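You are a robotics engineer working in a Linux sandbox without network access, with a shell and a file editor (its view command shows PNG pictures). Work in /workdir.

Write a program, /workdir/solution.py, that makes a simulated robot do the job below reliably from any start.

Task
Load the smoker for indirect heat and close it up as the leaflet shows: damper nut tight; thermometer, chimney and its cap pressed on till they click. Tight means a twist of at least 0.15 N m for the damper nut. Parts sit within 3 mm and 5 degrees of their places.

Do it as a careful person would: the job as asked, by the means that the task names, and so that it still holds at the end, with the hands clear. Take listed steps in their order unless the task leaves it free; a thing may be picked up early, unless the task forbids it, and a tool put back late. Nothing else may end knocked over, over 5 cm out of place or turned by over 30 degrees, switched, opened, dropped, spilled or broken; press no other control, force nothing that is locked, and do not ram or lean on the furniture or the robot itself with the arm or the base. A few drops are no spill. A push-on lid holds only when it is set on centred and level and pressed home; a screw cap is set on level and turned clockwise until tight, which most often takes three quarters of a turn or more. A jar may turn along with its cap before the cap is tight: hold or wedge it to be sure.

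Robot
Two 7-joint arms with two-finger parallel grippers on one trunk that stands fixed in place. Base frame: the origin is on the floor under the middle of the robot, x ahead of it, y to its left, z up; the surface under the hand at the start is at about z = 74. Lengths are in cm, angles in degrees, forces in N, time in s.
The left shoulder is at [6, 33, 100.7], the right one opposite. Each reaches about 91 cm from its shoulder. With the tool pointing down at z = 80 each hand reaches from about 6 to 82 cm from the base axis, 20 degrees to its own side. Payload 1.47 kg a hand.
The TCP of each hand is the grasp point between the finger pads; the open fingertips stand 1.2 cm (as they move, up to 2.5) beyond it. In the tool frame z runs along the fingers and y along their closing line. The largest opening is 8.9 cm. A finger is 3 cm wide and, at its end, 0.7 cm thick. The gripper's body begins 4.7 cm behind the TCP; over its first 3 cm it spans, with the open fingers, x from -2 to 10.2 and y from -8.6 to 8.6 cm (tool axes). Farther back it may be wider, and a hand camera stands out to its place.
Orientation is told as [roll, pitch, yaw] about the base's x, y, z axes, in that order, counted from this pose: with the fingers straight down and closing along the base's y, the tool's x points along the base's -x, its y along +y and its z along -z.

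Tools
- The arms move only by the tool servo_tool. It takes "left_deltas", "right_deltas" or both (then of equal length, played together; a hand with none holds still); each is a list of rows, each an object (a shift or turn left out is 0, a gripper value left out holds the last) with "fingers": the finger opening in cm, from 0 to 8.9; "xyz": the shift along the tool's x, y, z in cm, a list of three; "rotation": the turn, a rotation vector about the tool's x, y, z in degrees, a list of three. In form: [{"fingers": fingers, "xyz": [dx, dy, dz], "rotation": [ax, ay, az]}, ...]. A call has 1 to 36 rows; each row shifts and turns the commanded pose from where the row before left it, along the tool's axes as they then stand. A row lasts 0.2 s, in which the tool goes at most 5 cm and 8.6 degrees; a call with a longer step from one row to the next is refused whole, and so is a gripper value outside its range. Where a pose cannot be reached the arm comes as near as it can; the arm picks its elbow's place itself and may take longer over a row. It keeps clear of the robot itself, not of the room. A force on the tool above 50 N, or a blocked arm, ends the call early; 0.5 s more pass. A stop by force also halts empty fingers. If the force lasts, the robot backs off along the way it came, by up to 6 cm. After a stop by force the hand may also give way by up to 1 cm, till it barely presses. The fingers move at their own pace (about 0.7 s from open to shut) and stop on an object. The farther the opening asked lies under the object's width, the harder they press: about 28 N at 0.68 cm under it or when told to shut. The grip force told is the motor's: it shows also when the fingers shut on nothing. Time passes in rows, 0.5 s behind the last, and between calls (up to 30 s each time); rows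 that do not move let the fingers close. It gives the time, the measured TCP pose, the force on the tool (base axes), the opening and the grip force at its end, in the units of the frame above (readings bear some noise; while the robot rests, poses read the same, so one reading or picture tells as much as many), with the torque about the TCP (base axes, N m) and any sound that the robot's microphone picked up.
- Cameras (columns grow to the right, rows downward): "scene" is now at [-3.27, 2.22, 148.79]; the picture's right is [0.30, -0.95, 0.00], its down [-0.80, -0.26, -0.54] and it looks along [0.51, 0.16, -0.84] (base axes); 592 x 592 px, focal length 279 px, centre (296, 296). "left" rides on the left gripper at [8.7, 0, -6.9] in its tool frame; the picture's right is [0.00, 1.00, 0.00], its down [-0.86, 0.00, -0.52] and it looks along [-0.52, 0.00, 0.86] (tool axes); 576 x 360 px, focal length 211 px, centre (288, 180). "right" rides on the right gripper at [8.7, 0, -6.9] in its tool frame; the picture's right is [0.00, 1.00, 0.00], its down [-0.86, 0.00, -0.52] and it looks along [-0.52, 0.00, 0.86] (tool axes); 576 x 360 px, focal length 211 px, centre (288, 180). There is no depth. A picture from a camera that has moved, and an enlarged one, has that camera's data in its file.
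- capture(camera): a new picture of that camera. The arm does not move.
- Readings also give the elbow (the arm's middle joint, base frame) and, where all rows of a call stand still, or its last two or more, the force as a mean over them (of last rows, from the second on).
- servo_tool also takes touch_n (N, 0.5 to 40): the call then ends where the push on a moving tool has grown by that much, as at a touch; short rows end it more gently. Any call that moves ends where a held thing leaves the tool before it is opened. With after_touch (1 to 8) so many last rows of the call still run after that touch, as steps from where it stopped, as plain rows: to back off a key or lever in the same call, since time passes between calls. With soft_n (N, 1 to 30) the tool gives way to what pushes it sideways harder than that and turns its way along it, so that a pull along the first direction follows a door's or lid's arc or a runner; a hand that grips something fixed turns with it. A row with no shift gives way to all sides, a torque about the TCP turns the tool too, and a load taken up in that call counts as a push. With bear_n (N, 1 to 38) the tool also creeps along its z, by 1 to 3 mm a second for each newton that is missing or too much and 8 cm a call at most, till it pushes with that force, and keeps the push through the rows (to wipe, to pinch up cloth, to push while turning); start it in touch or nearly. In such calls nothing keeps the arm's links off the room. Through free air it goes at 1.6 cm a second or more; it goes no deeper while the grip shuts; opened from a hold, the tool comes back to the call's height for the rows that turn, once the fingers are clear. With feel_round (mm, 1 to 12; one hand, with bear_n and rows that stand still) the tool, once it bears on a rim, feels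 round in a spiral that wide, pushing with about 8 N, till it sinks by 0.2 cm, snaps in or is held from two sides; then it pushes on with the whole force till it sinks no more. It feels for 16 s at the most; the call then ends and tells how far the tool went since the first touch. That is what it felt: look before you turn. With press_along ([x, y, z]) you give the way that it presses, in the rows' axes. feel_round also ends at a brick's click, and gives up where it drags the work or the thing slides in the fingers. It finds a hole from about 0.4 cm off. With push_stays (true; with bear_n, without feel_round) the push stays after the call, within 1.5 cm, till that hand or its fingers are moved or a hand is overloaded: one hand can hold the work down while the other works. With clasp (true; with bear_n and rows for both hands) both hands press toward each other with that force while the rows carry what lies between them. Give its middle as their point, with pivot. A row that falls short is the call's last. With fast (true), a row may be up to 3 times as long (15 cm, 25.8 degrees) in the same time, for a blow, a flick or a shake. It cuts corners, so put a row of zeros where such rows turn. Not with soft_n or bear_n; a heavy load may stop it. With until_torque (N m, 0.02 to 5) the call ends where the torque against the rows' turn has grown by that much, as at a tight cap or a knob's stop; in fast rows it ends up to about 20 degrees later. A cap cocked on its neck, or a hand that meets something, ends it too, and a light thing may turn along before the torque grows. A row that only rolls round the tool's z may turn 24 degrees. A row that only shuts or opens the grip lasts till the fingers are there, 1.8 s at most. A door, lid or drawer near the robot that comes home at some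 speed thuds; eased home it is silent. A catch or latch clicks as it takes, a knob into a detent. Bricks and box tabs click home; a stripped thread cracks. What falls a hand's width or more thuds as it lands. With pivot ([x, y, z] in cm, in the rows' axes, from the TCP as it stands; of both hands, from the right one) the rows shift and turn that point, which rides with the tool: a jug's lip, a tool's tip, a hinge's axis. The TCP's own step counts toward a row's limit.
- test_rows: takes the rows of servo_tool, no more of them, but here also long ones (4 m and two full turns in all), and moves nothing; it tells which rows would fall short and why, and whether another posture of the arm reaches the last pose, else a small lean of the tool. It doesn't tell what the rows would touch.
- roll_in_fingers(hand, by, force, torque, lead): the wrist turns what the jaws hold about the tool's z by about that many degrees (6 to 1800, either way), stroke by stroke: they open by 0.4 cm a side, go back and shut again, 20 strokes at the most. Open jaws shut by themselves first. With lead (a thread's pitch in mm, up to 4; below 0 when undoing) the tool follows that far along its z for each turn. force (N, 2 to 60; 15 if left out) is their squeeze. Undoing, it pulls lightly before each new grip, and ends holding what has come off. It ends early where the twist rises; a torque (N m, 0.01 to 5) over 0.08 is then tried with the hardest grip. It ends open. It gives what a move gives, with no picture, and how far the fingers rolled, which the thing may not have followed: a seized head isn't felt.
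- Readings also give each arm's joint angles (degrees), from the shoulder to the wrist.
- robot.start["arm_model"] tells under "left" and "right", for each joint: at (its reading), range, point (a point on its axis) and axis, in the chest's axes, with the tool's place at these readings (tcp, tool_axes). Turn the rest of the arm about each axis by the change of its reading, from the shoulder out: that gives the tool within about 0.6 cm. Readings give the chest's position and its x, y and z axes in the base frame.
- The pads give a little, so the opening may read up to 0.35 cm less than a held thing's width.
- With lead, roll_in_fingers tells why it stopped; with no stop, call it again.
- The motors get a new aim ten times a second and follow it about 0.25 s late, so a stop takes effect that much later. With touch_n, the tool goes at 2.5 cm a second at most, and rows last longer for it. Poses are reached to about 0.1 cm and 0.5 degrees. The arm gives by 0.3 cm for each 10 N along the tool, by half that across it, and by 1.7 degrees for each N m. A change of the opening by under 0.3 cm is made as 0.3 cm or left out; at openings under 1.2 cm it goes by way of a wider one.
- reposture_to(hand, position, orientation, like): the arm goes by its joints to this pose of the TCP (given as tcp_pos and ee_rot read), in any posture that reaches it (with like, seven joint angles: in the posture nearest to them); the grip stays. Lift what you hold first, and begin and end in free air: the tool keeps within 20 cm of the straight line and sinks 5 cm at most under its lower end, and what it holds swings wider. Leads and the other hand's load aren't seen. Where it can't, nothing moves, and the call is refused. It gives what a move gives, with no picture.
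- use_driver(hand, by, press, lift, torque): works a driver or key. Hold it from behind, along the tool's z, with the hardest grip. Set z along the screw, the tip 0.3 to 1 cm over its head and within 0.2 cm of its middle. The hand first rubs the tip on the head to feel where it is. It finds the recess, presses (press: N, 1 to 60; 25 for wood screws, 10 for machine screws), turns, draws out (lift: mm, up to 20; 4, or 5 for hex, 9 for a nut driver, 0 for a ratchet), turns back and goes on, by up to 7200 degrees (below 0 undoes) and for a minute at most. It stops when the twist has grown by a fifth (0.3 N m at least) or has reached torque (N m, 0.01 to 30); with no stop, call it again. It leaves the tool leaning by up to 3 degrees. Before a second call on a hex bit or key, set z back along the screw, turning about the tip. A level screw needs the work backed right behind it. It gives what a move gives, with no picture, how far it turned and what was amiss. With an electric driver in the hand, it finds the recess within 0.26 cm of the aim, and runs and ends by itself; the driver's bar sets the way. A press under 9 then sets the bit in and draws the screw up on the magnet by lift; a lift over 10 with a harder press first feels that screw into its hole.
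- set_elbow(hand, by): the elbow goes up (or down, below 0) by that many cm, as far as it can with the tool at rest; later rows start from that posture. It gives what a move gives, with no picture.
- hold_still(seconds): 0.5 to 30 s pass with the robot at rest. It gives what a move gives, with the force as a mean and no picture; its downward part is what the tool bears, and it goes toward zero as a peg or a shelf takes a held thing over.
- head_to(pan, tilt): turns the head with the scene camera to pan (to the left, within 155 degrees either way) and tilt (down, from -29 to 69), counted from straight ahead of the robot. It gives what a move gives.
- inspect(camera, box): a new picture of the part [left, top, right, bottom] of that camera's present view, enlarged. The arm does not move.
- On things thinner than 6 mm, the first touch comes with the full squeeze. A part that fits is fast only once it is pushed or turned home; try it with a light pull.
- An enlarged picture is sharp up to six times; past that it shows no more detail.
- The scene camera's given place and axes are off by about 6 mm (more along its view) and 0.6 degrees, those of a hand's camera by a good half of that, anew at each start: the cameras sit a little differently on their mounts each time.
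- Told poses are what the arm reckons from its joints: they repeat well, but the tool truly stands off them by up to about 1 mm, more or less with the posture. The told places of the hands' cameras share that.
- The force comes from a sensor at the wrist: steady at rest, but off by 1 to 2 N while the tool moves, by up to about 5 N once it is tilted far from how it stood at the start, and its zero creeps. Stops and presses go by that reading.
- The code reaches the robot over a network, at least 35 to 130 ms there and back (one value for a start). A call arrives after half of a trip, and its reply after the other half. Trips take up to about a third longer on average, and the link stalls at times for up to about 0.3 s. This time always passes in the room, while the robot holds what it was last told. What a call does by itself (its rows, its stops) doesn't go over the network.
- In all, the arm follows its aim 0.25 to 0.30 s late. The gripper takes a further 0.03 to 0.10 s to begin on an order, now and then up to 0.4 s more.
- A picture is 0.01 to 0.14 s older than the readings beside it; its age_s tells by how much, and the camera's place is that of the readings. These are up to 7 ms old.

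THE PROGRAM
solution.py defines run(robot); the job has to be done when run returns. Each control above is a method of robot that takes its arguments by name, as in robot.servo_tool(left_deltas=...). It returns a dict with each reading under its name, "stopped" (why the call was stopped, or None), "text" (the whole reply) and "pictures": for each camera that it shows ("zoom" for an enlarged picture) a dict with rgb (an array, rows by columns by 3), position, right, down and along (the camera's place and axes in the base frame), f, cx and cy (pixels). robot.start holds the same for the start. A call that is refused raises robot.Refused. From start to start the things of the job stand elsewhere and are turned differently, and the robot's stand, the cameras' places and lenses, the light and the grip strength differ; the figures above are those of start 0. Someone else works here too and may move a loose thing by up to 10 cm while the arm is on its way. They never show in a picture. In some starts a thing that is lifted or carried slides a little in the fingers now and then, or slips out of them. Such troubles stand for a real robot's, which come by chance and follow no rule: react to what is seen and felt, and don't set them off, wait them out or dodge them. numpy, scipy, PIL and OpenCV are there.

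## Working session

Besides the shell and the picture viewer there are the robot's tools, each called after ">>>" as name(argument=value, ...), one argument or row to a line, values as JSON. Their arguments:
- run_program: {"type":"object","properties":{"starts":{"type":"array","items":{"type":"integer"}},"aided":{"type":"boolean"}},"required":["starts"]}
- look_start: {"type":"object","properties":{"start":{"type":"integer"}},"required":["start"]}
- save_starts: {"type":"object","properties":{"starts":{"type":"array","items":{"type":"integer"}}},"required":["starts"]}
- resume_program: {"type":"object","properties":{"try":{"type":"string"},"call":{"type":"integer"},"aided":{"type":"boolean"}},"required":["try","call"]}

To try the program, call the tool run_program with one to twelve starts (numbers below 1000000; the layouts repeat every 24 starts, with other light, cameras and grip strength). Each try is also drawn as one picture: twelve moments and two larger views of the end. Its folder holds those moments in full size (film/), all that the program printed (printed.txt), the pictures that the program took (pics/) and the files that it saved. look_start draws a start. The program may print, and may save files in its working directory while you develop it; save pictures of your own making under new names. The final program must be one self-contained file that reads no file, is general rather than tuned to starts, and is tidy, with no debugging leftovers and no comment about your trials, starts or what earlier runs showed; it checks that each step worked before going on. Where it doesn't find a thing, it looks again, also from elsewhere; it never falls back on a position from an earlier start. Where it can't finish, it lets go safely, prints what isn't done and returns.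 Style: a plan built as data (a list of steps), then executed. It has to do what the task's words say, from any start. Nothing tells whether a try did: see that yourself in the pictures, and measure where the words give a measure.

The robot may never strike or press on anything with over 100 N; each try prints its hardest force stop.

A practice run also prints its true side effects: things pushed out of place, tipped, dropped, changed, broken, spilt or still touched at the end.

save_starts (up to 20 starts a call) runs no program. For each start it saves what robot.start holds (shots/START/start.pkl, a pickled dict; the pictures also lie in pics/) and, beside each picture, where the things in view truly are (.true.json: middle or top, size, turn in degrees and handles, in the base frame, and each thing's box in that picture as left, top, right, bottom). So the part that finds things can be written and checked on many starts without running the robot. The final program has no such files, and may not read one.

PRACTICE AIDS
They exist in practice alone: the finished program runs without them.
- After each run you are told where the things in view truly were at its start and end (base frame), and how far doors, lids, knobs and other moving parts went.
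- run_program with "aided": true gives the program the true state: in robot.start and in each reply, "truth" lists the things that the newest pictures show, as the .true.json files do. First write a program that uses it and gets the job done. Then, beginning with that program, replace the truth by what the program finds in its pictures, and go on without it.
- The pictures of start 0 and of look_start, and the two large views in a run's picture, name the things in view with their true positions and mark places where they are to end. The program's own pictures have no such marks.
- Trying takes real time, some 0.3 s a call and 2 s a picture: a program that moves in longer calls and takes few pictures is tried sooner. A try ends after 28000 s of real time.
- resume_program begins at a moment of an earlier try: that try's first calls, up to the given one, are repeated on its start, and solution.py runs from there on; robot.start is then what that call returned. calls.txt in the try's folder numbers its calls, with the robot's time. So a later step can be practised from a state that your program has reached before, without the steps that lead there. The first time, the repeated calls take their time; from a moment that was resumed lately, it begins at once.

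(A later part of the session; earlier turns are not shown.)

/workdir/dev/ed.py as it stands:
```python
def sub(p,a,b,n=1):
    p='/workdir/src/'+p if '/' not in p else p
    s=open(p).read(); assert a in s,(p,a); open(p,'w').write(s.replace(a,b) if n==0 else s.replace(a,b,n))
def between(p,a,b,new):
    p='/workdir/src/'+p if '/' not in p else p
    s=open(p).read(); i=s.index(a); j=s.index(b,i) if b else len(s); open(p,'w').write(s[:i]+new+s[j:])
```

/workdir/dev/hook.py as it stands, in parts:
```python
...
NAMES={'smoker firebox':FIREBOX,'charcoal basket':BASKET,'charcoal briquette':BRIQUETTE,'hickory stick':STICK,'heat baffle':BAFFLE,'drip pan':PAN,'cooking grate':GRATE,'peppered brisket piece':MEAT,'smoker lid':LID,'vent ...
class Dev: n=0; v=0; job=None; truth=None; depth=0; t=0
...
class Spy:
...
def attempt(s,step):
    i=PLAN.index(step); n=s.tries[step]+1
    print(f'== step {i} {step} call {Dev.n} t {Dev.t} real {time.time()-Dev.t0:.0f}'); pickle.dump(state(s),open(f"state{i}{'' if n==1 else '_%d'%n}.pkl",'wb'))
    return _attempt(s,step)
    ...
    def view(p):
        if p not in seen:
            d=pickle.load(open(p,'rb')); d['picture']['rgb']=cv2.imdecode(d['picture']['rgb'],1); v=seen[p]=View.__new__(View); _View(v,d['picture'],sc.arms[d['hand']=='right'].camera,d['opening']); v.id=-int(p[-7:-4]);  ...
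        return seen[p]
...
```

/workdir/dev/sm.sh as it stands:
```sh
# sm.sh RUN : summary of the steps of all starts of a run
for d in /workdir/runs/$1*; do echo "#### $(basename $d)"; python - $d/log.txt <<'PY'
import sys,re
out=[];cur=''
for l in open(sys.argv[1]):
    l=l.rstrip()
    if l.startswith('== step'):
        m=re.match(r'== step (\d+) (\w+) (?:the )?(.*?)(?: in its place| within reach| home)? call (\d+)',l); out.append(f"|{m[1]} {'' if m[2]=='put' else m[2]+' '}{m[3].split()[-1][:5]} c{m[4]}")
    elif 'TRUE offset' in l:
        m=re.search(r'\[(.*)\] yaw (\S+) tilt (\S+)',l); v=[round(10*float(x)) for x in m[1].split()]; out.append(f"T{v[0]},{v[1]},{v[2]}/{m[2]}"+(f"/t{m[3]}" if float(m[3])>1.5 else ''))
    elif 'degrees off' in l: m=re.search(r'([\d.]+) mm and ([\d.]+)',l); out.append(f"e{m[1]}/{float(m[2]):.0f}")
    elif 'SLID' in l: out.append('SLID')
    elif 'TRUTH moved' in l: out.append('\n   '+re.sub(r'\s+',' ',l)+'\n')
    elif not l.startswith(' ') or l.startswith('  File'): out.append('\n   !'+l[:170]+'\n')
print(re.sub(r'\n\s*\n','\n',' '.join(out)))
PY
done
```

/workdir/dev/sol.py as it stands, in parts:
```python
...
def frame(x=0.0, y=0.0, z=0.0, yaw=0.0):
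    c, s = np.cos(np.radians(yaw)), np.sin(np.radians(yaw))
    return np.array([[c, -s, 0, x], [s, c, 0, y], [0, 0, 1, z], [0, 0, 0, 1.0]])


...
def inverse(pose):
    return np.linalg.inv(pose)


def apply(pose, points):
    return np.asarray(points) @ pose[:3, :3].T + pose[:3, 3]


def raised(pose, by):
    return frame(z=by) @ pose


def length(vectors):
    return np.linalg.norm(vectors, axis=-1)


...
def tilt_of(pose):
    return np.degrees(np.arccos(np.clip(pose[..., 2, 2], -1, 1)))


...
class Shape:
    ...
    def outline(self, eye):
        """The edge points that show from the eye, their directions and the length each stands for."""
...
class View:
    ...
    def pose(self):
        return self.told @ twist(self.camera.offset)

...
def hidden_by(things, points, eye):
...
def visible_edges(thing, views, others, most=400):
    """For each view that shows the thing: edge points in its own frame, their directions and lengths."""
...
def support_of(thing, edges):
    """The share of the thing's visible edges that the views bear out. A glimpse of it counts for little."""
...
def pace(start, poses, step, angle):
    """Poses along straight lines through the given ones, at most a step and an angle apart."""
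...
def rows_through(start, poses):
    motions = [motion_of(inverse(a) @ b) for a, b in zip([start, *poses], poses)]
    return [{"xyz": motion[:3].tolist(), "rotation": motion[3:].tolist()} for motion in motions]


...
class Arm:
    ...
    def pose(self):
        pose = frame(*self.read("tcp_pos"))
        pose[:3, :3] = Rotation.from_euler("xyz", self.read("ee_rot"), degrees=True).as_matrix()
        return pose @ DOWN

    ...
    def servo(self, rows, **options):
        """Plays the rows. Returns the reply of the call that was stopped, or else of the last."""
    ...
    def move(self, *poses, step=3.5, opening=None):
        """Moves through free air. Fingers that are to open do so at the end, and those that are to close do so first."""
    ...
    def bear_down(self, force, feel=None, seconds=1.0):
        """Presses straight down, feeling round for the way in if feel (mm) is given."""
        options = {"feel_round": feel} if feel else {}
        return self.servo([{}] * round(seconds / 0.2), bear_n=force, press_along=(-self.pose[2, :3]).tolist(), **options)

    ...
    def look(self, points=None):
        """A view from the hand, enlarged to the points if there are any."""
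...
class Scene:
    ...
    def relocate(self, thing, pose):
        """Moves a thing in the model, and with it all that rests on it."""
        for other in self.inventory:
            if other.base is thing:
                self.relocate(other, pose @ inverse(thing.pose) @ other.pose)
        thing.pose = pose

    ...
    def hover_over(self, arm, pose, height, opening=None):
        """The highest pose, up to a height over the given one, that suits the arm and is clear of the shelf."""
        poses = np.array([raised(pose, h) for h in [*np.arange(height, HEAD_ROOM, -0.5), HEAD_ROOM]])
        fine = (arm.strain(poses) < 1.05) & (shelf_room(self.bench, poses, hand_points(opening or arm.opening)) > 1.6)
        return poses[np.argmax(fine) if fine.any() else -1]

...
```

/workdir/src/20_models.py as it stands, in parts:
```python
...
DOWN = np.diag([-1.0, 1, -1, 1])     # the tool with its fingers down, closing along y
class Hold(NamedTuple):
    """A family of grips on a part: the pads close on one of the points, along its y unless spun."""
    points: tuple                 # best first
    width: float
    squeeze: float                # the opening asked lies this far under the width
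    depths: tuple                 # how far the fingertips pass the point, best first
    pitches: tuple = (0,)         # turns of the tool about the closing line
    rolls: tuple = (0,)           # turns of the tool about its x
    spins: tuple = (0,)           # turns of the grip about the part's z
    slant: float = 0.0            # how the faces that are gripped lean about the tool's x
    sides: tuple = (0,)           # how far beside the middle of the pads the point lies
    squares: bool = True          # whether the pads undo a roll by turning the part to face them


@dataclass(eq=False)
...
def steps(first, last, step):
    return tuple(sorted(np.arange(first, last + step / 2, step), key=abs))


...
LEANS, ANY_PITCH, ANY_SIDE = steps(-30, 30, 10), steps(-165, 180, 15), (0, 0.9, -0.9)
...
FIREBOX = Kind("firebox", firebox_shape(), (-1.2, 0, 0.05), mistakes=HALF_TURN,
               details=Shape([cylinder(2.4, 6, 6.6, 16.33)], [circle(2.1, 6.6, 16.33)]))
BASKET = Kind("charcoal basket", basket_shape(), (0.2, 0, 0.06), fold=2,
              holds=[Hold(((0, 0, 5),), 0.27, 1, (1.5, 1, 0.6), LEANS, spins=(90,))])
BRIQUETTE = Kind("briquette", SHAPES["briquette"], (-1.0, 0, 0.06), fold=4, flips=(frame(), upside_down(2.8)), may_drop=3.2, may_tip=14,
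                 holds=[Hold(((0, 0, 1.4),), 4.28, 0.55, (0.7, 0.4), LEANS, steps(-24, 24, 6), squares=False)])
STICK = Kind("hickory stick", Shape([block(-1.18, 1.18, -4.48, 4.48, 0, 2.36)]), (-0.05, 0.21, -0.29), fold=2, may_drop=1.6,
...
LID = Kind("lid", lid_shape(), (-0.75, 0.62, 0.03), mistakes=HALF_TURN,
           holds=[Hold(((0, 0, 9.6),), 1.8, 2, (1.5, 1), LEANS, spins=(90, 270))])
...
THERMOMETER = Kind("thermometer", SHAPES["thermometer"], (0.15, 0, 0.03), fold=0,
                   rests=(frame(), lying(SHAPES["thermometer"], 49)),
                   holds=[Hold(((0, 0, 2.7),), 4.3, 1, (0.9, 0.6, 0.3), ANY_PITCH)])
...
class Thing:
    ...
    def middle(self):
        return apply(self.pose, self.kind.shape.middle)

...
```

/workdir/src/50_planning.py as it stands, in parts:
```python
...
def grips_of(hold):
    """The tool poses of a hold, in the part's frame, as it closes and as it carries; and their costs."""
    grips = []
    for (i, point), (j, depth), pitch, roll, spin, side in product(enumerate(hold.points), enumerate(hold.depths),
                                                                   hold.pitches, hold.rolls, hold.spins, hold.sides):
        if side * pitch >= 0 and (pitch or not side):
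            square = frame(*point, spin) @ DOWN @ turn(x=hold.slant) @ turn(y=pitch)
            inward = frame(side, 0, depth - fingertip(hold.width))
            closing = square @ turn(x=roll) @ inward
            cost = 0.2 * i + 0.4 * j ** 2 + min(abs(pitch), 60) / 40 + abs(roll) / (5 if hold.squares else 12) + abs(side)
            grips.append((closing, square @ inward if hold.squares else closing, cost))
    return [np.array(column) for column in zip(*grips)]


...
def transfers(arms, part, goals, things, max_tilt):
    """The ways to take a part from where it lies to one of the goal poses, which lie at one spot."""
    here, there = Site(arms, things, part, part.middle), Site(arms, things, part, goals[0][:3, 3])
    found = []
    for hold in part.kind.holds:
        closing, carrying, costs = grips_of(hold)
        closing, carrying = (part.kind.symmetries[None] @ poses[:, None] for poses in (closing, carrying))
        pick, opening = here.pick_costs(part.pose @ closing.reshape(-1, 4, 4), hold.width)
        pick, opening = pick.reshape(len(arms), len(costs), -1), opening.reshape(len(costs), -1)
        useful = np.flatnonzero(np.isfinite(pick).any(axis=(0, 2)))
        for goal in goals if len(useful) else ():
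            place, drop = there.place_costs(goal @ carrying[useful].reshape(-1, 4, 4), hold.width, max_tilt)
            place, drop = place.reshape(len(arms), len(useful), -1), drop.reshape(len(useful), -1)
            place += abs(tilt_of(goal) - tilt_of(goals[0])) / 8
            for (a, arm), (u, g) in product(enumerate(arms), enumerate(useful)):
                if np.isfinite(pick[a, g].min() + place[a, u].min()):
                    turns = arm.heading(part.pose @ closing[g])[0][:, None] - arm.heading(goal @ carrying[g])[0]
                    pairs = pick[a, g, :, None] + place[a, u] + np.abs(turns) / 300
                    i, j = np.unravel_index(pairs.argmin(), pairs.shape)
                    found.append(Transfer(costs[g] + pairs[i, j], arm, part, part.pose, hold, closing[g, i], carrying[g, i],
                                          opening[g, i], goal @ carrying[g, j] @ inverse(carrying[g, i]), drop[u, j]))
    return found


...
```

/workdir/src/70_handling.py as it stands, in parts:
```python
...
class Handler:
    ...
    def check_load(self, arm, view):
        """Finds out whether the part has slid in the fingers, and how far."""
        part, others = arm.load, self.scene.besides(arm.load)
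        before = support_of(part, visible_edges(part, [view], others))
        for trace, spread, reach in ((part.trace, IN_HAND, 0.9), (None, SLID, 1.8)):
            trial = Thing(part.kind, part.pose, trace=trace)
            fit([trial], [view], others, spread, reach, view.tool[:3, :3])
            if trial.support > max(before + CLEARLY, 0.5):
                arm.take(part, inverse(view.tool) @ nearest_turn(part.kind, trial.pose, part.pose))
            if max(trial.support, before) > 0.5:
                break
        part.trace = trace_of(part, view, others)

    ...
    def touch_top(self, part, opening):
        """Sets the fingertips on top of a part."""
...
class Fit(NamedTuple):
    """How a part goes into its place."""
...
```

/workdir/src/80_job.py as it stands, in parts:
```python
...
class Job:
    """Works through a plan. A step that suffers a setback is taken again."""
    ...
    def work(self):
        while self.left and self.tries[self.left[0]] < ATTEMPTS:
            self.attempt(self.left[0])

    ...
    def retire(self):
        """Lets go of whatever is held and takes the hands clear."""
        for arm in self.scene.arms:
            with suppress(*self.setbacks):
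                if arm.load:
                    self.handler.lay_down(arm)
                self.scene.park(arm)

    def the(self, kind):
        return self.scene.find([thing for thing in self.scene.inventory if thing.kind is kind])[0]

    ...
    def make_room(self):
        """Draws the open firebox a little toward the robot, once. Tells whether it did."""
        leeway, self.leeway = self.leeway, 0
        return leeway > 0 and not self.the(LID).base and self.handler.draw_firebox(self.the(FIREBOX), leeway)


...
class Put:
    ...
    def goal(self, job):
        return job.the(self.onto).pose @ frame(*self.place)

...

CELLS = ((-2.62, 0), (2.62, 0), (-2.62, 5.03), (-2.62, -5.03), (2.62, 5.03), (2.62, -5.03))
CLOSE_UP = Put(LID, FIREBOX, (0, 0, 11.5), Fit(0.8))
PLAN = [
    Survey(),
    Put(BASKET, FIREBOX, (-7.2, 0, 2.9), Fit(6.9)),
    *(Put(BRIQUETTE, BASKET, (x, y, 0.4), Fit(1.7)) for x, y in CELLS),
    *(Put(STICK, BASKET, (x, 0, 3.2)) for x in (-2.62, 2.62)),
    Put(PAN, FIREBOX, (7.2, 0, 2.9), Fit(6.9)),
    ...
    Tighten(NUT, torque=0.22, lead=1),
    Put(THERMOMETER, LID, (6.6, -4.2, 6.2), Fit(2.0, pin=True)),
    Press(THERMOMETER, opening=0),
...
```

```bash
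cd /workdir/dev; cat > /tmp/e.py <<'E'
from ed import *
sub('20_models.py','''    squares: bool = True          # whether the pads undo a roll by turning the part to face them
''','''    squares: bool = True          # whether the pads undo a roll by turning the part to face them
    price: float = 0.0            # how much worse it is than the part's best hold
''')
sub('20_models.py','''holds=[Hold(((0, 0, 1.4),), 4.28, 0.55, (0.7, 0.4), LEANS, steps(-24, 24, 6), squares=False)])''',
'''holds=[Hold(((0, 0, 1.4),), 4.28, 0.55, (0.7, 0.4), LEANS),
                        Hold(((0, 0, 1.4),), 4.28, 0.55, (0.7, 0.4), LEANS, steps(-24, 24, 6), squares=False, price=4)])''')
sub('50_planning.py','''            cost = 0.2 * i + 0.4 * j ** 2 + min(abs(pitch), 60) / 40 + abs(roll) / (5 if hold.squares else 12) + abs(side)
''','''            cost = 0.2 * i + 0.4 * j ** 2 + min(abs(pitch), 60) / 40 + abs(roll) / (5 if hold.squares else 12) + abs(side)
            cost += hold.price
''')
sub('50_planning.py','abs(tilt_of(goal) - tilt_of(goals[0])) / 8','abs(tilt_of(goal) - tilt_of(goals[0])) / 4')
sub('70_handling.py','''        before = support_of(part, visible_edges(part, [view], others))
        for trace''','''        if part.kind.small and hidden_by(others, apply(part.pose, part.kind.shape.outline(apply(inverse(part.pose), view.eye))[0]), view.eye).any():
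            return
        before = support_of(part, visible_edges(part, [view], others))
        for trace''')
sub('80_job.py','Put(THERMOMETER, LID, (6.6, -4.2, 6.2), Fit(2.0, pin=True))','Put(THERMOMETER, LID, (6.6, -4.2, 7), Fit(1.2, pin=True))')
sub('80_job.py','CELLS = ((-2.62, 0), (2.62, 0), (-2.62, 5.03), (-2.62, -5.03), (2.62, 5.03), (2.62, -5.03))','CELLS = ((-2.62, 5.03), (-2.62, -5.03), (-2.62, 0), (2.62, 0), (2.62, 5.03), (2.62, -5.03))')
E
python /tmp/e.py 2>&1 || (cp /tmp/e.py e_.py; python e_.py); cat > e3.py <<'E'
ATTEMPTS=2
START=int(os.getcwd().split('start')[-1][:6].strip('/')) if 'start' in os.getcwd() else -1
def true_of(t):
    c=[x for x in Dev.truth if NAMES.get(x['name']) is t.kind]
    x=min(c,key=lambda x:length(np.array(x['centre'])-t.middle)); return np.array([*x['centre'][:2],x['yaw']])
def drag(job,part,by,force,opening=0):
    sc=job.scene; bas=job.the(BASKET); arm=job.handler.touch_top(part,opening)
    arm.look(); a,b=true_of(part),true_of(bas); p0=arm.pose
    shift=bas.pose[:3,:3]@[*by,0]
    if force: arm.bear_down(force,seconds=.6)
    rows=rows_through(arm.pose,pace(arm.pose,[frame(*shift)@arm.pose],.1,2))
    arm.servo(rows+[{}],**(dict(bear_n=force,press_along=(-arm.pose[2,:3]).tolist()) if force else {})); moved=(arm.pose-p0)[:3,3]
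    arm.move(raised(arm.pose,1),step=.5); arm.move(sc.hover_over(arm,arm.pose,7),step=2)
    v=arm.look(); R=bas.pose[:2,:2]; a2,b2=true_of(part),true_of(bas)
    print('DRAG',by,'F',force,'open',opening,'tilt %.0f'%tilt_of(p0@DOWN),'tool',moved[:2]@R,'part',(a2-a)[:2]@R,(a2-a)[2],'basket',(b2-b)[:2]@R,(b2-b)[2])
    sc.relocate(part,frame(*(a2[:2]-part.middle[:2]))@part.pose); sc.relocate(bas,frame(*(b2-b)[:2])@bas.pose)
def experiment(robot):
    print(os.getcwd(),START)
    job=Job(robot,PLAN); job.attempt(PLAN[0])
    if START in (28,32):
        Put.offset0=Put.offset; Put.offset=lambda s,j,p:tuple(np.minimum(Put.offset0(s,j,p),(.39,5)))
        for s in PLAN[1:8]: job.attempt(s)
        for k,(i,by,f,o) in enumerate([(2,(.3,0),0,0),(7,(0,-.3),2,0),(3,(0,.3),5,0),(6,(.3,0),10,0),(5,(.3,0),3,2.5),(4,(0,.3),3,2.5),(2,(-.4,0),3,0),(7,(0,.4),3,3)]):
            try:
                part=job.done[PLAN[i]]; off=apply(inverse(PLAN[i].goal(job)),part.middle)[:2]; by=np.abs(by)*np.where(off>0,-1,1)
                drag(job,part,by,f,o)
            except (Setback,KeyError) as e: print('drag',e)
    else:
        job.done.update({s:None for s in PLAN[1:15]+PLAN[21:24]})
        if START==25: print('drawn',job.make_room(),job.the(FIREBOX).pose[:3,3])
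        job.work()
    job.retire()
E
python build.py hook.py e3.py; sh dry.sh
```

```text
Traceback (most recent call last):
  File "/tmp/e.py", line 1, in <module>
    from ed import *
ModuleNotFoundError: No module named 'ed'
2158 lines
0 13s rows 3609 briqu l c16.2 d2.5 t12/26 tip14; briqu l c16.2 d1.7 t16/28 tip14; stick r c8.8 t22/10; STAGE nut l c4.8 t30/30; dampe r c10.7 t30/30 
1 13s rows 3364 briqu l c16.1 d1.7 t16/28 tip14; briqu l c16.1 d1.7 t16/28 tip14; DRAW True [51.5 17.2]; STAGE nut l c0.1 t0/0 
2 12s rows 3407 briqu l c16.2 d1.7 t16/28 tip14; briqu l c16.0 d1.7 t16/28 tip14; stick l c10.2 t30/0; dampe r c8.6 t40/40; STAGE dampe r c8.6 t40/40; press cap t10 
3 16s rows 3792 briqu r c15.9 d2.3 t12/26 tip14; briqu r c16.2 d2.4 t12/26 tip14; STAGE therm r c4.9 t22/45; STAGE pipe l c5.4 t21/21 tip90 
4 20s rows 3743 briqu l c16.0 d1.7 t16/28 tip14; briqu l c16.0 d1.7 t16/28 tip14; DRAW True [51.5 12.4]; STAGE pipe l c4.9 t23/67 tip180 
5 16s rows 3683 briqu l c16.3 d2.5 t12/26 tip14; briqu l c16.2 d1.7 t16/28 tip14; STAGE pipe l c1.5 t15/0 tip90 
6 16s rows 3738 briqu r c16.3 d1.7 t16/28 tip14; briqu r c16.3 d1.9 t12/26 tip14; stick r c9.9 t30/0; STAGE pipe l c2.0 t15/0 tip90 
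7 20s rows 4198 briqu l c16.0 d1.7 t16/28 tip14; briqu l c16.0 d1.7 t16/28 tip14; DRAW True [56.7 11.2]; STAGE nut r c5.1 t5/45; press therm t10; pipe l c9.0 t27/67 tip180; STAGE pipe l c9.0 t27/67 tip180; press cap t10 
8 12s rows 3721 briqu l c16.4 d1.7 t16/28 tip14; briqu l c16.3 d1.7 t16/28 tip14; briqu l c12.5 d1.4 t20/6 tip14; STAGE dampe l c5.4 t30/30; nut r c7.3 t30/30 
9 12s rows 3794 briqu l c16.1 d1.7 t16/28 tip14; briqu r c16.0 d2.4 t12/26 tip14; briqu r c15.1 d1.3 t21/8 tip14; stick l c8.8 t22/10; cup l c8.6 t23/23; dampe r c8.4 t30/30; STAGE therm r c3.2 t12/45; press pipe t10; press cap t10 
10 17s rows 3684 briqu l c16.2 d1.7 t16/28 tip14; briqu l c16.1 d1.7 t16/28 tip14; pipe l c9.4 t33/30 tip90; STAGE pipe l c9.4 t33/30 tip90 
11 17s rows 4060 briqu l c16.0 d2.3 t12/26 tip14; briqu l c16.3 d2.5 t12/26 tip14; cup l c8.1 t15/15; nut r c10.1 t60/60; STAGE nut r c10.1 t60/60; STAGE pipe l c2.0 t45/0 tip90 
```

>>> run_program(
  starts=[25,27,28,32],
  aided=true,
)

```text
start 25: the program ran to its end; ended at 317 s after 180 calls; force stops 0; side effects: none; picture: runs/021_start25/film.png
truly, at the start (base frame, cm): smoker firebox middle [55.7, 14.7, 80.1], turned -91.0 degrees; charcoal basket middle [36.4, 57.9, 77.0], turned 17.0 degrees; charcoal briquette middle [37.3, 41.4, 75.4], turned -106.0 degrees; charcoal briquette middle [61.6, 42.9, 75.4], turned 35.0 degrees; charcoal briquette middle [33.4, 26.3, 75.4], turned 100.0 degrees; charcoal briquette middle [53.1, 43.9, 75.4], turned 36.0 degrees; charcoal briquette middle [33.2, 33.5, 75.4], turned -176.0 degrees; charcoal briquette middle [40.5, 25.8, 75.4], turned -82.0 degrees; hickory stick middle [34.8, 14.4, 75.2], turned -16.0 degrees; hickory stick middle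 [41.4, 16.3, 75.2], turned 7.0 degrees; heat baffle middle [42.3, 0.2, 77.2], turned 0.0 degrees; drip pan middle [36.5, -21.4, 76.1], turned 3.0 degrees; cooking grate middle [55.7, -16.6, 75.9], turned -90.0 degrees; peppered brisket piece middle [35.1, -1.0, 76.0], turned 1.0 degrees; smoker lid middle [60.1, 62.1, 79.2], turned -3.0 degrees; vent damper middle [70.9, 2.9, 74.4], turned -75.0 degrees
truly, at the end (base frame, cm): smoker firebox middle [53.6, 14.8, 80.1], turned -91.0 degrees; charcoal basket middle [36.4, 57.9, 77.0], turned 17.0 degrees; charcoal briquette middle [37.3, 41.4, 75.4], turned -106.0 degrees; charcoal briquette middle [61.6, 42.9, 75.4], turned 35.0 degrees; charcoal briquette middle [33.4, 26.3, 75.4], turned 100.0 degrees; charcoal briquette middle [53.1, 43.9, 75.4], turned 36.0 degrees; charcoal briquette middle [33.2, 33.5, 75.4], turned -176.0 degrees; charcoal briquette middle [40.5, 25.8, 75.4], turned -82.0 degrees; hickory stick middle [34.8, 14.4, 75.2], turned -16.0 degrees; hickory stick middle [41.4, 16.3, 75.2], turned 7.0 degrees; heat baffle middle [42.3, 0.2, 77.2], turned 0.0 degrees; drip pan middle [36.5, -21.4, 76.1], turned 3.0 degrees; cooking grate middle [55.7, -16.6, 75.9], turned -90.0 degrees; peppered brisket piece middle [35.1, -1.0, 76.0], turned 1.0 degrees; smoker lid middle [53.7, 17.1, 90.7], turned -91.0 degrees; vent damper middle [70.9, 2.9, 74.4], turned -75.0 degrees

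start 27: the program ran to its end; ended at 449 s after 268 calls; force stops 0; side effects: none; picture: runs/021_start27/film.png
truly, at the start (base frame, cm): smoker firebox middle [50.5, 0.6, 80.1], turned -90.0 degrees; charcoal basket middle [31.8, 40.7, 77.0], turned -8.0 degrees; charcoal briquette middle [27.2, 25.4, 75.4], turned 6.0 degrees; charcoal briquette middle [36.0, 10.3, 75.4], turned -92.0 degrees; charcoal briquette middle [29.6, 8.9, 75.4], turned -93.0 degrees; charcoal briquette middle [30.2, 17.6, 75.4], turned 67.0 degrees; charcoal briquette middle [36.7, 17.6, 75.4], turned -89.0 degrees; charcoal briquette middle [71.1, 9.8, 75.4], turned 146.0 degrees; hickory stick middle [28.6, 0.2, 75.2], turned -170.0 degrees; hickory stick middle [35.6, 1.5, 75.2], turned -172.0 degrees; heat baffle middle [36.6, -15.5, 77.2], turned 0.0 degrees; drip pan middle [31.8, -34.2, 76.1], turned 6.0 degrees; cooking grate middle [50.3, -31.8, 75.9], turned -90.0 degrees; peppered brisket piece middle [29.6, -17.9, 76.0], turned -11.0 degrees; smoker lid middle [50.7, 33.6, 79.2], turned -89.0 degrees; vent damper middle [64.7, -22.3, 75.2], turned -90.0 degrees
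truly, at the end (base frame, cm): smoker firebox middle [50.5, 0.6, 80.1], turned -90.0 degrees; charcoal basket middle [31.8, 40.7, 77.0], turned -8.0 degrees; charcoal briquette middle [27.2, 25.4, 75.4], turned 6.0 degrees; charcoal briquette middle [36.0, 10.3, 75.4], turned -92.0 degrees; charcoal briquette middle [29.6, 8.9, 75.4], turned -93.0 degrees; charcoal briquette middle [30.2, 17.6, 75.4], turned 67.0 degrees; charcoal briquette middle [36.7, 17.6, 75.4], turned -89.0 degrees; hickory stick middle [28.6, 0.2, 75.2], turned -170.0 degrees; hickory stick middle [35.6, 1.5, 75.2], turned -172.0 degrees; heat baffle middle [36.6, -15.5, 77.2], turned 0.0 degrees; drip pan middle [31.8, -34.2, 76.1], turned 6.0 degrees; cooking grate middle [50.3, -31.8, 75.9], turned -90.0 degrees; peppered brisket piece middle [29.6, -17.9, 76.0], turned -11.0 degrees; smoker lid middle [50.5, 3.1, 90.7], turned -90.0 degrees; vent damper middle [64.7, -22.3, 75.2], turned -90.0 degrees; grease cup middle [77.9, 39.5, 76.2], turned 168.0 degrees

start 28: the program ran to its end; ended at 456 s after 300 calls; force stops 0; side effects: none; picture: runs/021_start28/film.png
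truly, at the start (base frame, cm): smoker firebox middle [58.3, 12.3, 80.1], turned -1.0 degrees; charcoal basket middle [28.1, 45.2, 77.0], turned 14.0 degrees; charcoal briquette middle [24.3, 31.9, 75.4], turned -74.0 degrees; charcoal briquette middle [25.2, 22.7, 75.4], turned -107.0 degrees; charcoal briquette middle [41.2, -8.9, 75.4], turned 94.0 degrees; charcoal briquette middle [32.9, 31.6, 75.4], turned -99.0 degrees; charcoal briquette middle [26.0, 13.0, 75.4], turned -63.0 degrees; charcoal briquette middle [59.6, 28.1, 75.4], turned -3.0 degrees; hickory stick middle [24.8, 3.1, 75.2], turned -9.0 degrees; hickory stick middle [37.1, 9.3, 75.2], turned -19.0 degrees; heat baffle middle [31.8, -10.7, 77.2], turned 0.0 degrees; drip pan middle [28.1, -32.3, 76.1], turned 0.0 degrees; cooking grate middle [45.3, -26.8, 75.9], turned -90.0 degrees; peppered brisket piece middle [24.9, -14.1, 76.0], turned 11.0 degrees; smoker lid middle [46.0, 38.8, 79.2], turned -90.0 degrees; vent damper middle [51.4, -7.3, 74.4], turned 130.0 degrees
truly, at the end (base frame, cm): smoker firebox middle [58.3, 12.3, 80.1], turned -1.0 degrees; charcoal basket middle [48.8, 12.6, 79.9], turned -2.0 degrees; charcoal briquette middle [51.3, 7.5, 78.7], turned -91.0 degrees; charcoal briquette middle [51.2, 12.5, 78.7], turned -92.0 degrees; charcoal briquette middle [46.3, 7.4, 78.7], turned 87.0 degrees; charcoal briquette middle [46.2, 12.8, 78.7], turned -91.0 degrees; charcoal briquette middle [46.6, 17.7, 78.7], turned 1.0 degrees; charcoal briquette middle [59.6, 28.1, 75.4], turned -3.0 degrees; hickory stick middle [24.8, 3.1, 75.2], turned -9.0 degrees; hickory stick middle [37.1, 9.3, 75.2], turned -19.0 degrees; heat baffle middle [31.8, -10.7, 77.2], turned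 0.0 degrees; drip pan middle [28.1, -32.3, 76.1], turned 0.0 degrees; cooking grate middle [45.3, -26.8, 75.9], turned -90.0 degrees; peppered brisket piece middle [24.9, -14.1, 76.0], turned 11.0 degrees; smoker lid middle [46.0, 38.8, 79.2], turned -90.0 degrees; vent damper middle [51.4, -7.3, 74.4], turned 130.0 degrees

start 32: the program ran to its end; ended at 480 s after 318 calls; force stops 0; side effects: none; picture: runs/021_start32/film.png
truly, at the start (base frame, cm): smoker firebox middle [50.5, 15.6, 80.1], turned -90.0 degrees; charcoal basket middle [31.0, 55.9, 77.0], turned 1.0 degrees; charcoal briquette middle [28.5, 41.5, 75.4], turned 177.0 degrees; charcoal briquette middle [36.1, 34.4, 75.4], turned 21.0 degrees; charcoal briquette middle [28.2, 32.5, 75.4], turned -99.0 degrees; charcoal briquette middle [34.8, 41.8, 75.4], turned -97.0 degrees; charcoal briquette middle [35.3, 27.2, 75.4], turned -97.0 degrees; hickory stick middle [27.8, 13.0, 75.2], turned 5.0 degrees; hickory stick middle [34.5, 18.1, 75.2], turned -12.0 degrees; heat baffle middle [36.5, 0.9, 77.2], turned -4.0 degrees; drip pan middle [32.6, -21.4, 76.1], turned -11.0 degrees; cooking grate middle [51.1, -16.6, 75.9], turned -89.0 degrees; peppered brisket piece middle [29.7, -2.0, 76.0], turned 3.0 degrees; smoker lid middle [51.0, 48.8, 79.2], turned -90.0 degrees; vent damper middle [74.6, 10.9, 74.4], turned 166.0 degrees; grease cup middle [66.6, 39.1, 76.2], turned 157.0 degrees
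truly, at the end (base frame, cm): smoker firebox middle [50.5, 15.6, 80.1], turned -90.0 degrees; charcoal basket middle [50.5, 25.2, 79.9], turned 90.0 degrees; charcoal briquette middle [50.4, 27.9, 78.7], turned -179.0 degrees; charcoal briquette middle [50.6, 22.9, 78.7], turned 180.0 degrees; charcoal briquette middle [55.4, 27.7, 78.7], turned 179.0 degrees; charcoal briquette middle [45.7, 27.5, 78.7], turned -89.0 degrees; charcoal briquette middle [45.6, 22.6, 78.7], turned 179.0 degrees; charcoal briquette middle [55.6, 22.7, 78.7], turned -91.0 degrees; hickory stick middle [27.8, 13.0, 75.2], turned 5.0 degrees; hickory stick middle [34.5, 18.1, 75.2], turned -12.0 degrees; heat baffle middle [36.5, 0.9, 77.2], turned -4.0 degrees; drip pan middle [32.6, -21.4, 76.1], turned -11.0 degrees; cooking grate middle [51.1, -16.6, 75.9], turned -89.0 degrees; peppered brisket piece middle [29.7, -2.0, 76.0], turned 3.0 degrees; smoker lid middle [54.1, 51.2, 79.2], turned -88.0 degrees; vent damper middle [74.6, 10.9, 74.4], turned 166.0 degrees
```

>>> run_program(
  starts=[31,34],
  aided=true,
)

```text
start 31: the program ran to its end; ended at 278 s after 165 calls; force stops 0; side effects: none; picture: runs/022_start31/film.png
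truly, at the start (base frame, cm): smoker firebox middle [63.3, 11.8, 80.1], turned 15.0 degrees; charcoal basket middle [33.1, 48.6, 77.0], turned -8.0 degrees; charcoal briquette middle [29.8, 36.3, 75.4], turned -87.0 degrees; charcoal briquette middle [28.5, 29.9, 75.4], turned 175.0 degrees; charcoal briquette middle [28.2, 20.6, 75.4], turned -79.0 degrees; charcoal briquette middle [38.2, 35.1, 75.4], turned -85.0 degrees; charcoal briquette middle [36.5, 29.0, 75.4], turned -89.0 degrees; charcoal briquette middle [36.6, 22.1, 75.4], turned 107.0 degrees; hickory stick middle [30.0, 11.9, 75.2], turned -17.0 degrees; hickory stick middle [40.3, 12.2, 75.2], turned -172.0 degrees; heat baffle middle [35.9, -5.8, 77.2], turned 3.0 degrees; drip pan middle [31.7, -24.2, 76.1], turned -3.0 degrees; cooking grate middle [50.3, -21.8, 75.9], turned -90.0 degrees; peppered brisket piece middle [28.8, -6.3, 76.0], turned 4.0 degrees; smoker lid middle [52.2, 42.8, 79.2], turned -90.0 degrees; vent damper middle [83.3, -17.4, 74.4], turned -77.0 degrees
truly, at the end (base frame, cm): smoker firebox middle [63.3, 11.8, 80.1], turned 15.0 degrees; charcoal basket middle [33.1, 48.6, 77.0], turned -8.0 degrees; charcoal briquette middle [29.8, 36.3, 75.4], turned -87.0 degrees; charcoal briquette middle [28.5, 29.9, 75.4], turned 175.0 degrees; charcoal briquette middle [28.2, 20.6, 75.4], turned -79.0 degrees; charcoal briquette middle [38.2, 35.1, 75.4], turned -85.0 degrees; charcoal briquette middle [36.5, 29.0, 75.4], turned -89.0 degrees; charcoal briquette middle [36.6, 22.1, 75.4], turned 107.0 degrees; hickory stick middle [30.0, 11.9, 75.2], turned -17.0 degrees; hickory stick middle [40.3, 12.2, 75.2], turned -172.0 degrees; heat baffle middle [35.9, -5.8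, 77.2], turned 3.0 degrees; drip pan middle [31.7, -24.2, 76.1], turned -3.0 degrees; cooking grate middle [50.3, -21.8, 75.9], turned -90.0 degrees; peppered brisket piece middle [28.8, -6.3, 76.0], turned 4.0 degrees; smoker lid middle [61.0, 11.2, 90.7], turned 15.0 degrees; vent damper middle [83.3, -17.4, 74.4], turned -77.0 degrees

start 34: the program ran to its end; ended at 293 s after 165 calls; force stops 0; side effects: none; picture: runs/022_start34/film.png
truly, at the start (base frame, cm): smoker firebox middle [50.5, 10.6, 80.1], turned -90.0 degrees; charcoal basket middle [34.7, 49.9, 77.0], turned 164.0 degrees; charcoal briquette middle [27.5, 36.9, 75.4], turned 91.0 degrees; charcoal briquette middle [29.0, 28.0, 75.4], turned -155.0 degrees; charcoal briquette middle [29.0, 20.0, 75.4], turned -117.0 degrees; charcoal briquette middle [35.8, 35.6, 75.4], turned -95.0 degrees; charcoal briquette middle [36.7, 28.8, 75.4], turned -85.0 degrees; charcoal briquette middle [36.5, 20.9, 75.4], turned -105.0 degrees; hickory stick middle [28.5, 10.4, 75.2], turned 9.0 degrees; hickory stick middle [34.1, 10.9, 75.2], turned 4.0 degrees; heat baffle middle [37.3, -4.8, 77.2], turned 0.0 degrees; drip pan middle [32.0, -26.8, 76.1], turned 8.0 degrees; cooking grate middle [50.3, -21.8, 75.9], turned -90.0 degrees; peppered brisket piece middle [29.5, -7.2, 76.0], turned 155.0 degrees; smoker lid middle [54.1, 43.4, 79.2], turned -84.0 degrees; grease cup middle [79.0, 37.8, 76.2], turned 18.0 degrees
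truly, at the end (base frame, cm): smoker firebox middle [50.5, 10.6, 80.1], turned -90.0 degrees; charcoal basket middle [34.7, 49.9, 77.0], turned 164.0 degrees; charcoal briquette middle [27.5, 36.9, 75.4], turned 91.0 degrees; charcoal briquette middle [29.0, 28.0, 75.4], turned -155.0 degrees; charcoal briquette middle [29.0, 20.0, 75.4], turned -117.0 degrees; charcoal briquette middle [35.8, 35.6, 75.4], turned -95.0 degrees; charcoal briquette middle [36.7, 28.8, 75.4], turned -85.0 degrees; charcoal briquette middle [36.5, 20.9, 75.4], turned -105.0 degrees; hickory stick middle [28.5, 10.4, 75.2], turned 9.0 degrees; hickory stick middle [34.1, 10.9, 75.2], turned 4.0 degrees; heat baffle middle [37.3, -4.8, 77.2], turned 0.0 degrees; drip pan middle [32.0, -26.8, 76.1], turned 8.0 degrees; cooking grate middle [50.3, -21.8, 75.9], turned -90.0 degrees; peppered brisket piece middle [29.5, -7.2, 76.0], turned 155.0 degrees; smoker lid middle [50.6, 13.0, 90.7], turned -90.0 degrees; vent damper middle [68.6, 7.1, 74.4], turned 131.0 degrees
```

```bash
cd /workdir; ls -ld --time-style=full-iso runs/02[12]*/start0.pkl runs/02[12]*/log.txt; sh dev/sm.sh 021 | grep -v "Not done"; sh dev/sm.sh 022 | grep -v "Not done"
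```

```text
-rw-r--r-- 1 agent agent 23321 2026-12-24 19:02:34.682222087 +0000 runs/021_start25/log.txt
-rw-r--r-- 1 agent agent  6641 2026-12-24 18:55:19.270512216 +0000 runs/021_start25/start0.pkl
-rw-r--r-- 1 agent agent 32475 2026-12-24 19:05:39.390944581 +0000 runs/021_start27/log.txt
-rw-r--r-- 1 agent agent  6648 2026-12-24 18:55:20.082342787 +0000 runs/021_start27/start0.pkl
-rw-r--r-- 1 agent agent 39164 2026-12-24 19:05:25.748977113 +0000 runs/021_start28/log.txt
-rw-r--r-- 1 agent agent  6650 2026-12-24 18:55:21.054194052 +0000 runs/021_start28/start0.pkl
-rw-r--r-- 1 agent agent 39799 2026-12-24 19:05:55.166272844 +0000 runs/021_start32/log.txt
-rw-r--r-- 1 agent agent  6633 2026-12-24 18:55:08.801654368 +0000 runs/021_start32/start0.pkl
-rw-r--r-- 1 agent agent 21011 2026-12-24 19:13:31.304500063 +0000 runs/022_start31/log.txt
-rw-r--r-- 1 agent agent  6646 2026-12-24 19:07:42.543314936 +0000 runs/022_start31/start0.pkl
-rw-r--r-- 1 agent agent 21810 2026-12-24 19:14:18.911119540 +0000 runs/022_start34/log.txt
-rw-r--r-- 1 agent agent  6640 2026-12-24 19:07:43.326329046 +0000 runs/022_start34/start0.pkl
#### 021_start25

   !/workdir/runs/021_start25 25
 |0 find parts c0 
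    TRUTH moved smoker firebox [55.7 14.7 80.1] -> [53.6 14.8 80.1] tilt 0 call 41
   !drawn True [53.62 17.28 74.  ]
 |15 bring dampe c50 |16 bring nut c50 |17 bring therm c50 |18 bring pipe c50 |19 bring cap c50 |20 lid c50 e1.5/0 T-1,1,0/0 |24 therm c79 e1.6/0 |25 press therm c118 |26 pipe c129 e0.4/0 |27 press pipe c163 
   !press the chimney pipe home: the left arm did not get there: stopped in row 3 (left hand): the held thing left the tool; the commanded pose is now the measured one
 |27 press pipe c170 
   !press the chimney pipe home: the left arm did not get there: stopped in row 3 (left hand): the held thing left the tool; the commanded pose is now the measured one
   !END calls 180 t 317.3 real 435

#### 021_start27

   !/workdir/runs/021_start27 27
 |0 find parts c0 |15 bring dampe c32 |16 bring nut c32 |17 bring therm c32 |18 bring pipe c32 |19 bring cap c32 |20 lid c32 
    TRUTH moved smoker lid [50.7 33.6 79.2] -> [59.2 37.2 79.2] tilt 0 call 42
   !put the lid in its place: the lid is not where it was
 |20 lid c53 e0.9/0 T-2,-1,0/0 |24 therm c88 e0.3/0 |25 press therm c165 |26 pipe c173 e0.8/0 |27 press pipe c245 
   !press the chimney pipe home: the right arm did not get there: it fell short
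 |27 press pipe c255 
   !press the chimney pipe home: the right arm did not get there: it fell short
   !END calls 268 t 449.4 real 619

#### 021_start28

   !/workdir/runs/021_start28 28
 |0 find parts c0 |1 baske c33 e0.8/0 T0,1,0/-1 |2 briqu c65 e1.0/1 T-3,0,0/3 |3 briqu c90 SLID e3.9/1 T3,-4,0/0 |4 briqu c122 e0.8/0 T-1,-1,0/1 |5 briqu c145 e0.8/0 T0,-1,0/0 |6 briqu c171 
    TRUTH moved charcoal briquette [24.3 31.9 75.4] -> [27.7 26. 75.4] tilt 0 call 177
   !put the briquette in its place: the briquette is not where it was
 |7 briqu c191 e0.7/0 T1,-1,0/1 
   !DRAG [ 0.3 -0. ] F 0 open 0 tilt 16 tool [0.22 0.06] part [0.1 0.1] 0.0 basket [0. 0.] 0.0
   !DRAG [-0.  -0.3] F 2 open 0 tilt 0 tool [ 0.05 -0.3 ] part [ 0.01 -0.2 ] 0.0 basket [0. 0.] 0.0
   !DRAG [-0.   0.3] F 5 open 0 tilt 16 tool [0.02 0.27] part [-0.   0.1] -1.0 basket [0. 0.] 0.0
   !drag Put(part=Kind(name='briquette', shape=<<run_path>.Shape object at 0x7ffbe0e7d810>, tone=(-1.0, 0, 0.06), fold=4, flips=(array([[ 1., -0.,  0.,  0.],
   !DRAG [-0.3  0. ] F 3 open 2.5 tilt 0 tool [-0.18  0.02] part [-0.2  -0.01] 0.0 basket [0. 0.] 0.0
   !DRAG [-0.   0.3] F 3 open 2.5 tilt 0 tool [0.03 0.34] part [0.09 0.2 ] 0.0 basket [0. 0.] 0.0
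    TRUTH moved charcoal briquette [46.1 17.7 78.7] -> [46.6 17.7 78.7] tilt 0 call 285
   !DRAG [ 0.4 -0. ] F 3 open 0 tilt 16 tool [ 0.4  -0.04] part [ 0.4  -0.09] 0.0 basket [0. 0.] 0.0
   !DRAG [-0.   0.4] F 3 open 3 tilt 0 tool [-0.06  0.29] part [-0.11  0.3 ] 1.0 basket [0. 0.] 0.0
   !END calls 300 t 456.1 real 605

#### 021_start32

   !/workdir/runs/021_start32 32
 |0 find parts c0 |1 baske c32 
    TRUTH moved smoker lid [51. 48.8 79.2] -> [54.3 50.9 79.2] tilt 0 call 34
 e0.1/0 T-1,0,0/0 |2 briqu c65 e1.2/1 T-1,-2,0/-1 |3 briqu c91 e2.8/1 T3,-1,0/1 |4 briqu c120 SLID e1.1/0 T-1,0,0/1 |5 briqu c143 e1.2/1 T0,0,0/0 |6 briqu c166 e0.9/1 T0,0,0/-1 |7 briqu c194 
    TRUTH moved smoker lid [54.3 50.9 79.2] -> [54.1 51.2 79.2] tilt 0 call 213
 e0.2/1 T1,0,0/-3 
   !DRAG [-0.3  0. ] F 0 open 0 tilt 16 tool [-0.33  0.02] part [0. 0.] -1.0 basket [0. 0.] 0.0
   !DRAG [-0.  -0.3] F 2 open 0 tilt 0 tool [-0.02 -0.27] part [-0.1 -0.2] 0.0 basket [0. 0.] 0.0
   !DRAG [-0.   0.3] F 5 open 0 tilt 16 tool [0.   0.29] part [0.  0.3] 0.0 basket [0. 0.] 0.0
   !DRAG [-0.3  0. ] F 10 open 0 tilt 0 tool [-0.02  0.08] part [-0.1  0.1] 0.0 basket [0. 0.] 0.0
   !DRAG [-0.3 -0. ] F 3 open 2.5 tilt 0 tool [-0.3   0.03] part [-0.3  0. ] 0.0 basket [0. 0.] 0.0
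   !DRAG [ 0.  -0.3] F 3 open 2.5 tilt 0 tool [-0.07 -0.2 ] part [-0.  -0.3] 0.0 basket [0. 0.] 0.0
   !DRAG [0.4 0. ] F 3 open 0 tilt 16 tool [0.43 0.05] part [ 0.2 -0. ] 0.0 basket [0. 0.] 0.0
   !DRAG [-0.   0.4] F 3 open 3 tilt 0 tool [0.03 0.42] part [0.  0.3] 1.0 basket [0. 0.] 0.0
   !END calls 318 t 480.1 real 646

#### 022_start31

   !/workdir/runs/022_start31 31
 |0 find parts c0 |15 bring dampe c32 |16 bring nut c32 |17 bring therm c67 |18 bring pipe c67 |19 bring cap c67 |20 lid c67 e0.5/0 T-1,-1,0/-1 |24 therm c101 e0.2/0 |25 press therm c145 
   !press the thermometer home: the left arm did not get there: it fell short
 |25 press therm c152 
   !press the thermometer home: the left arm did not get there: it fell short
   !END calls 165 t 278.3 real 349

#### 022_start34

   !/workdir/runs/022_start34 34
 |0 find parts c0 |15 bring dampe c32 |16 bring nut c32 |17 bring therm c32 |18 bring pipe c32 |19 bring cap c32 |20 lid c32 e1.0/0 T-1,1,0/0 |24 therm c61 e0.2/0 |25 press therm c100 |26 pipe c107 e0.0/0 |27 press pipe c147 
   !press the chimney pipe home: the left arm did not get there: stopped in row 3 (left hand): the held thing left the tool; the commanded pose is now the measured one
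 |27 press pipe c154 
   !press the chimney pipe home: the left arm did not get there: stopped in row 3 (left hand): the held thing left the tool; the commanded pose is now the measured one
   !END calls 165 t 293.0 real 396
```

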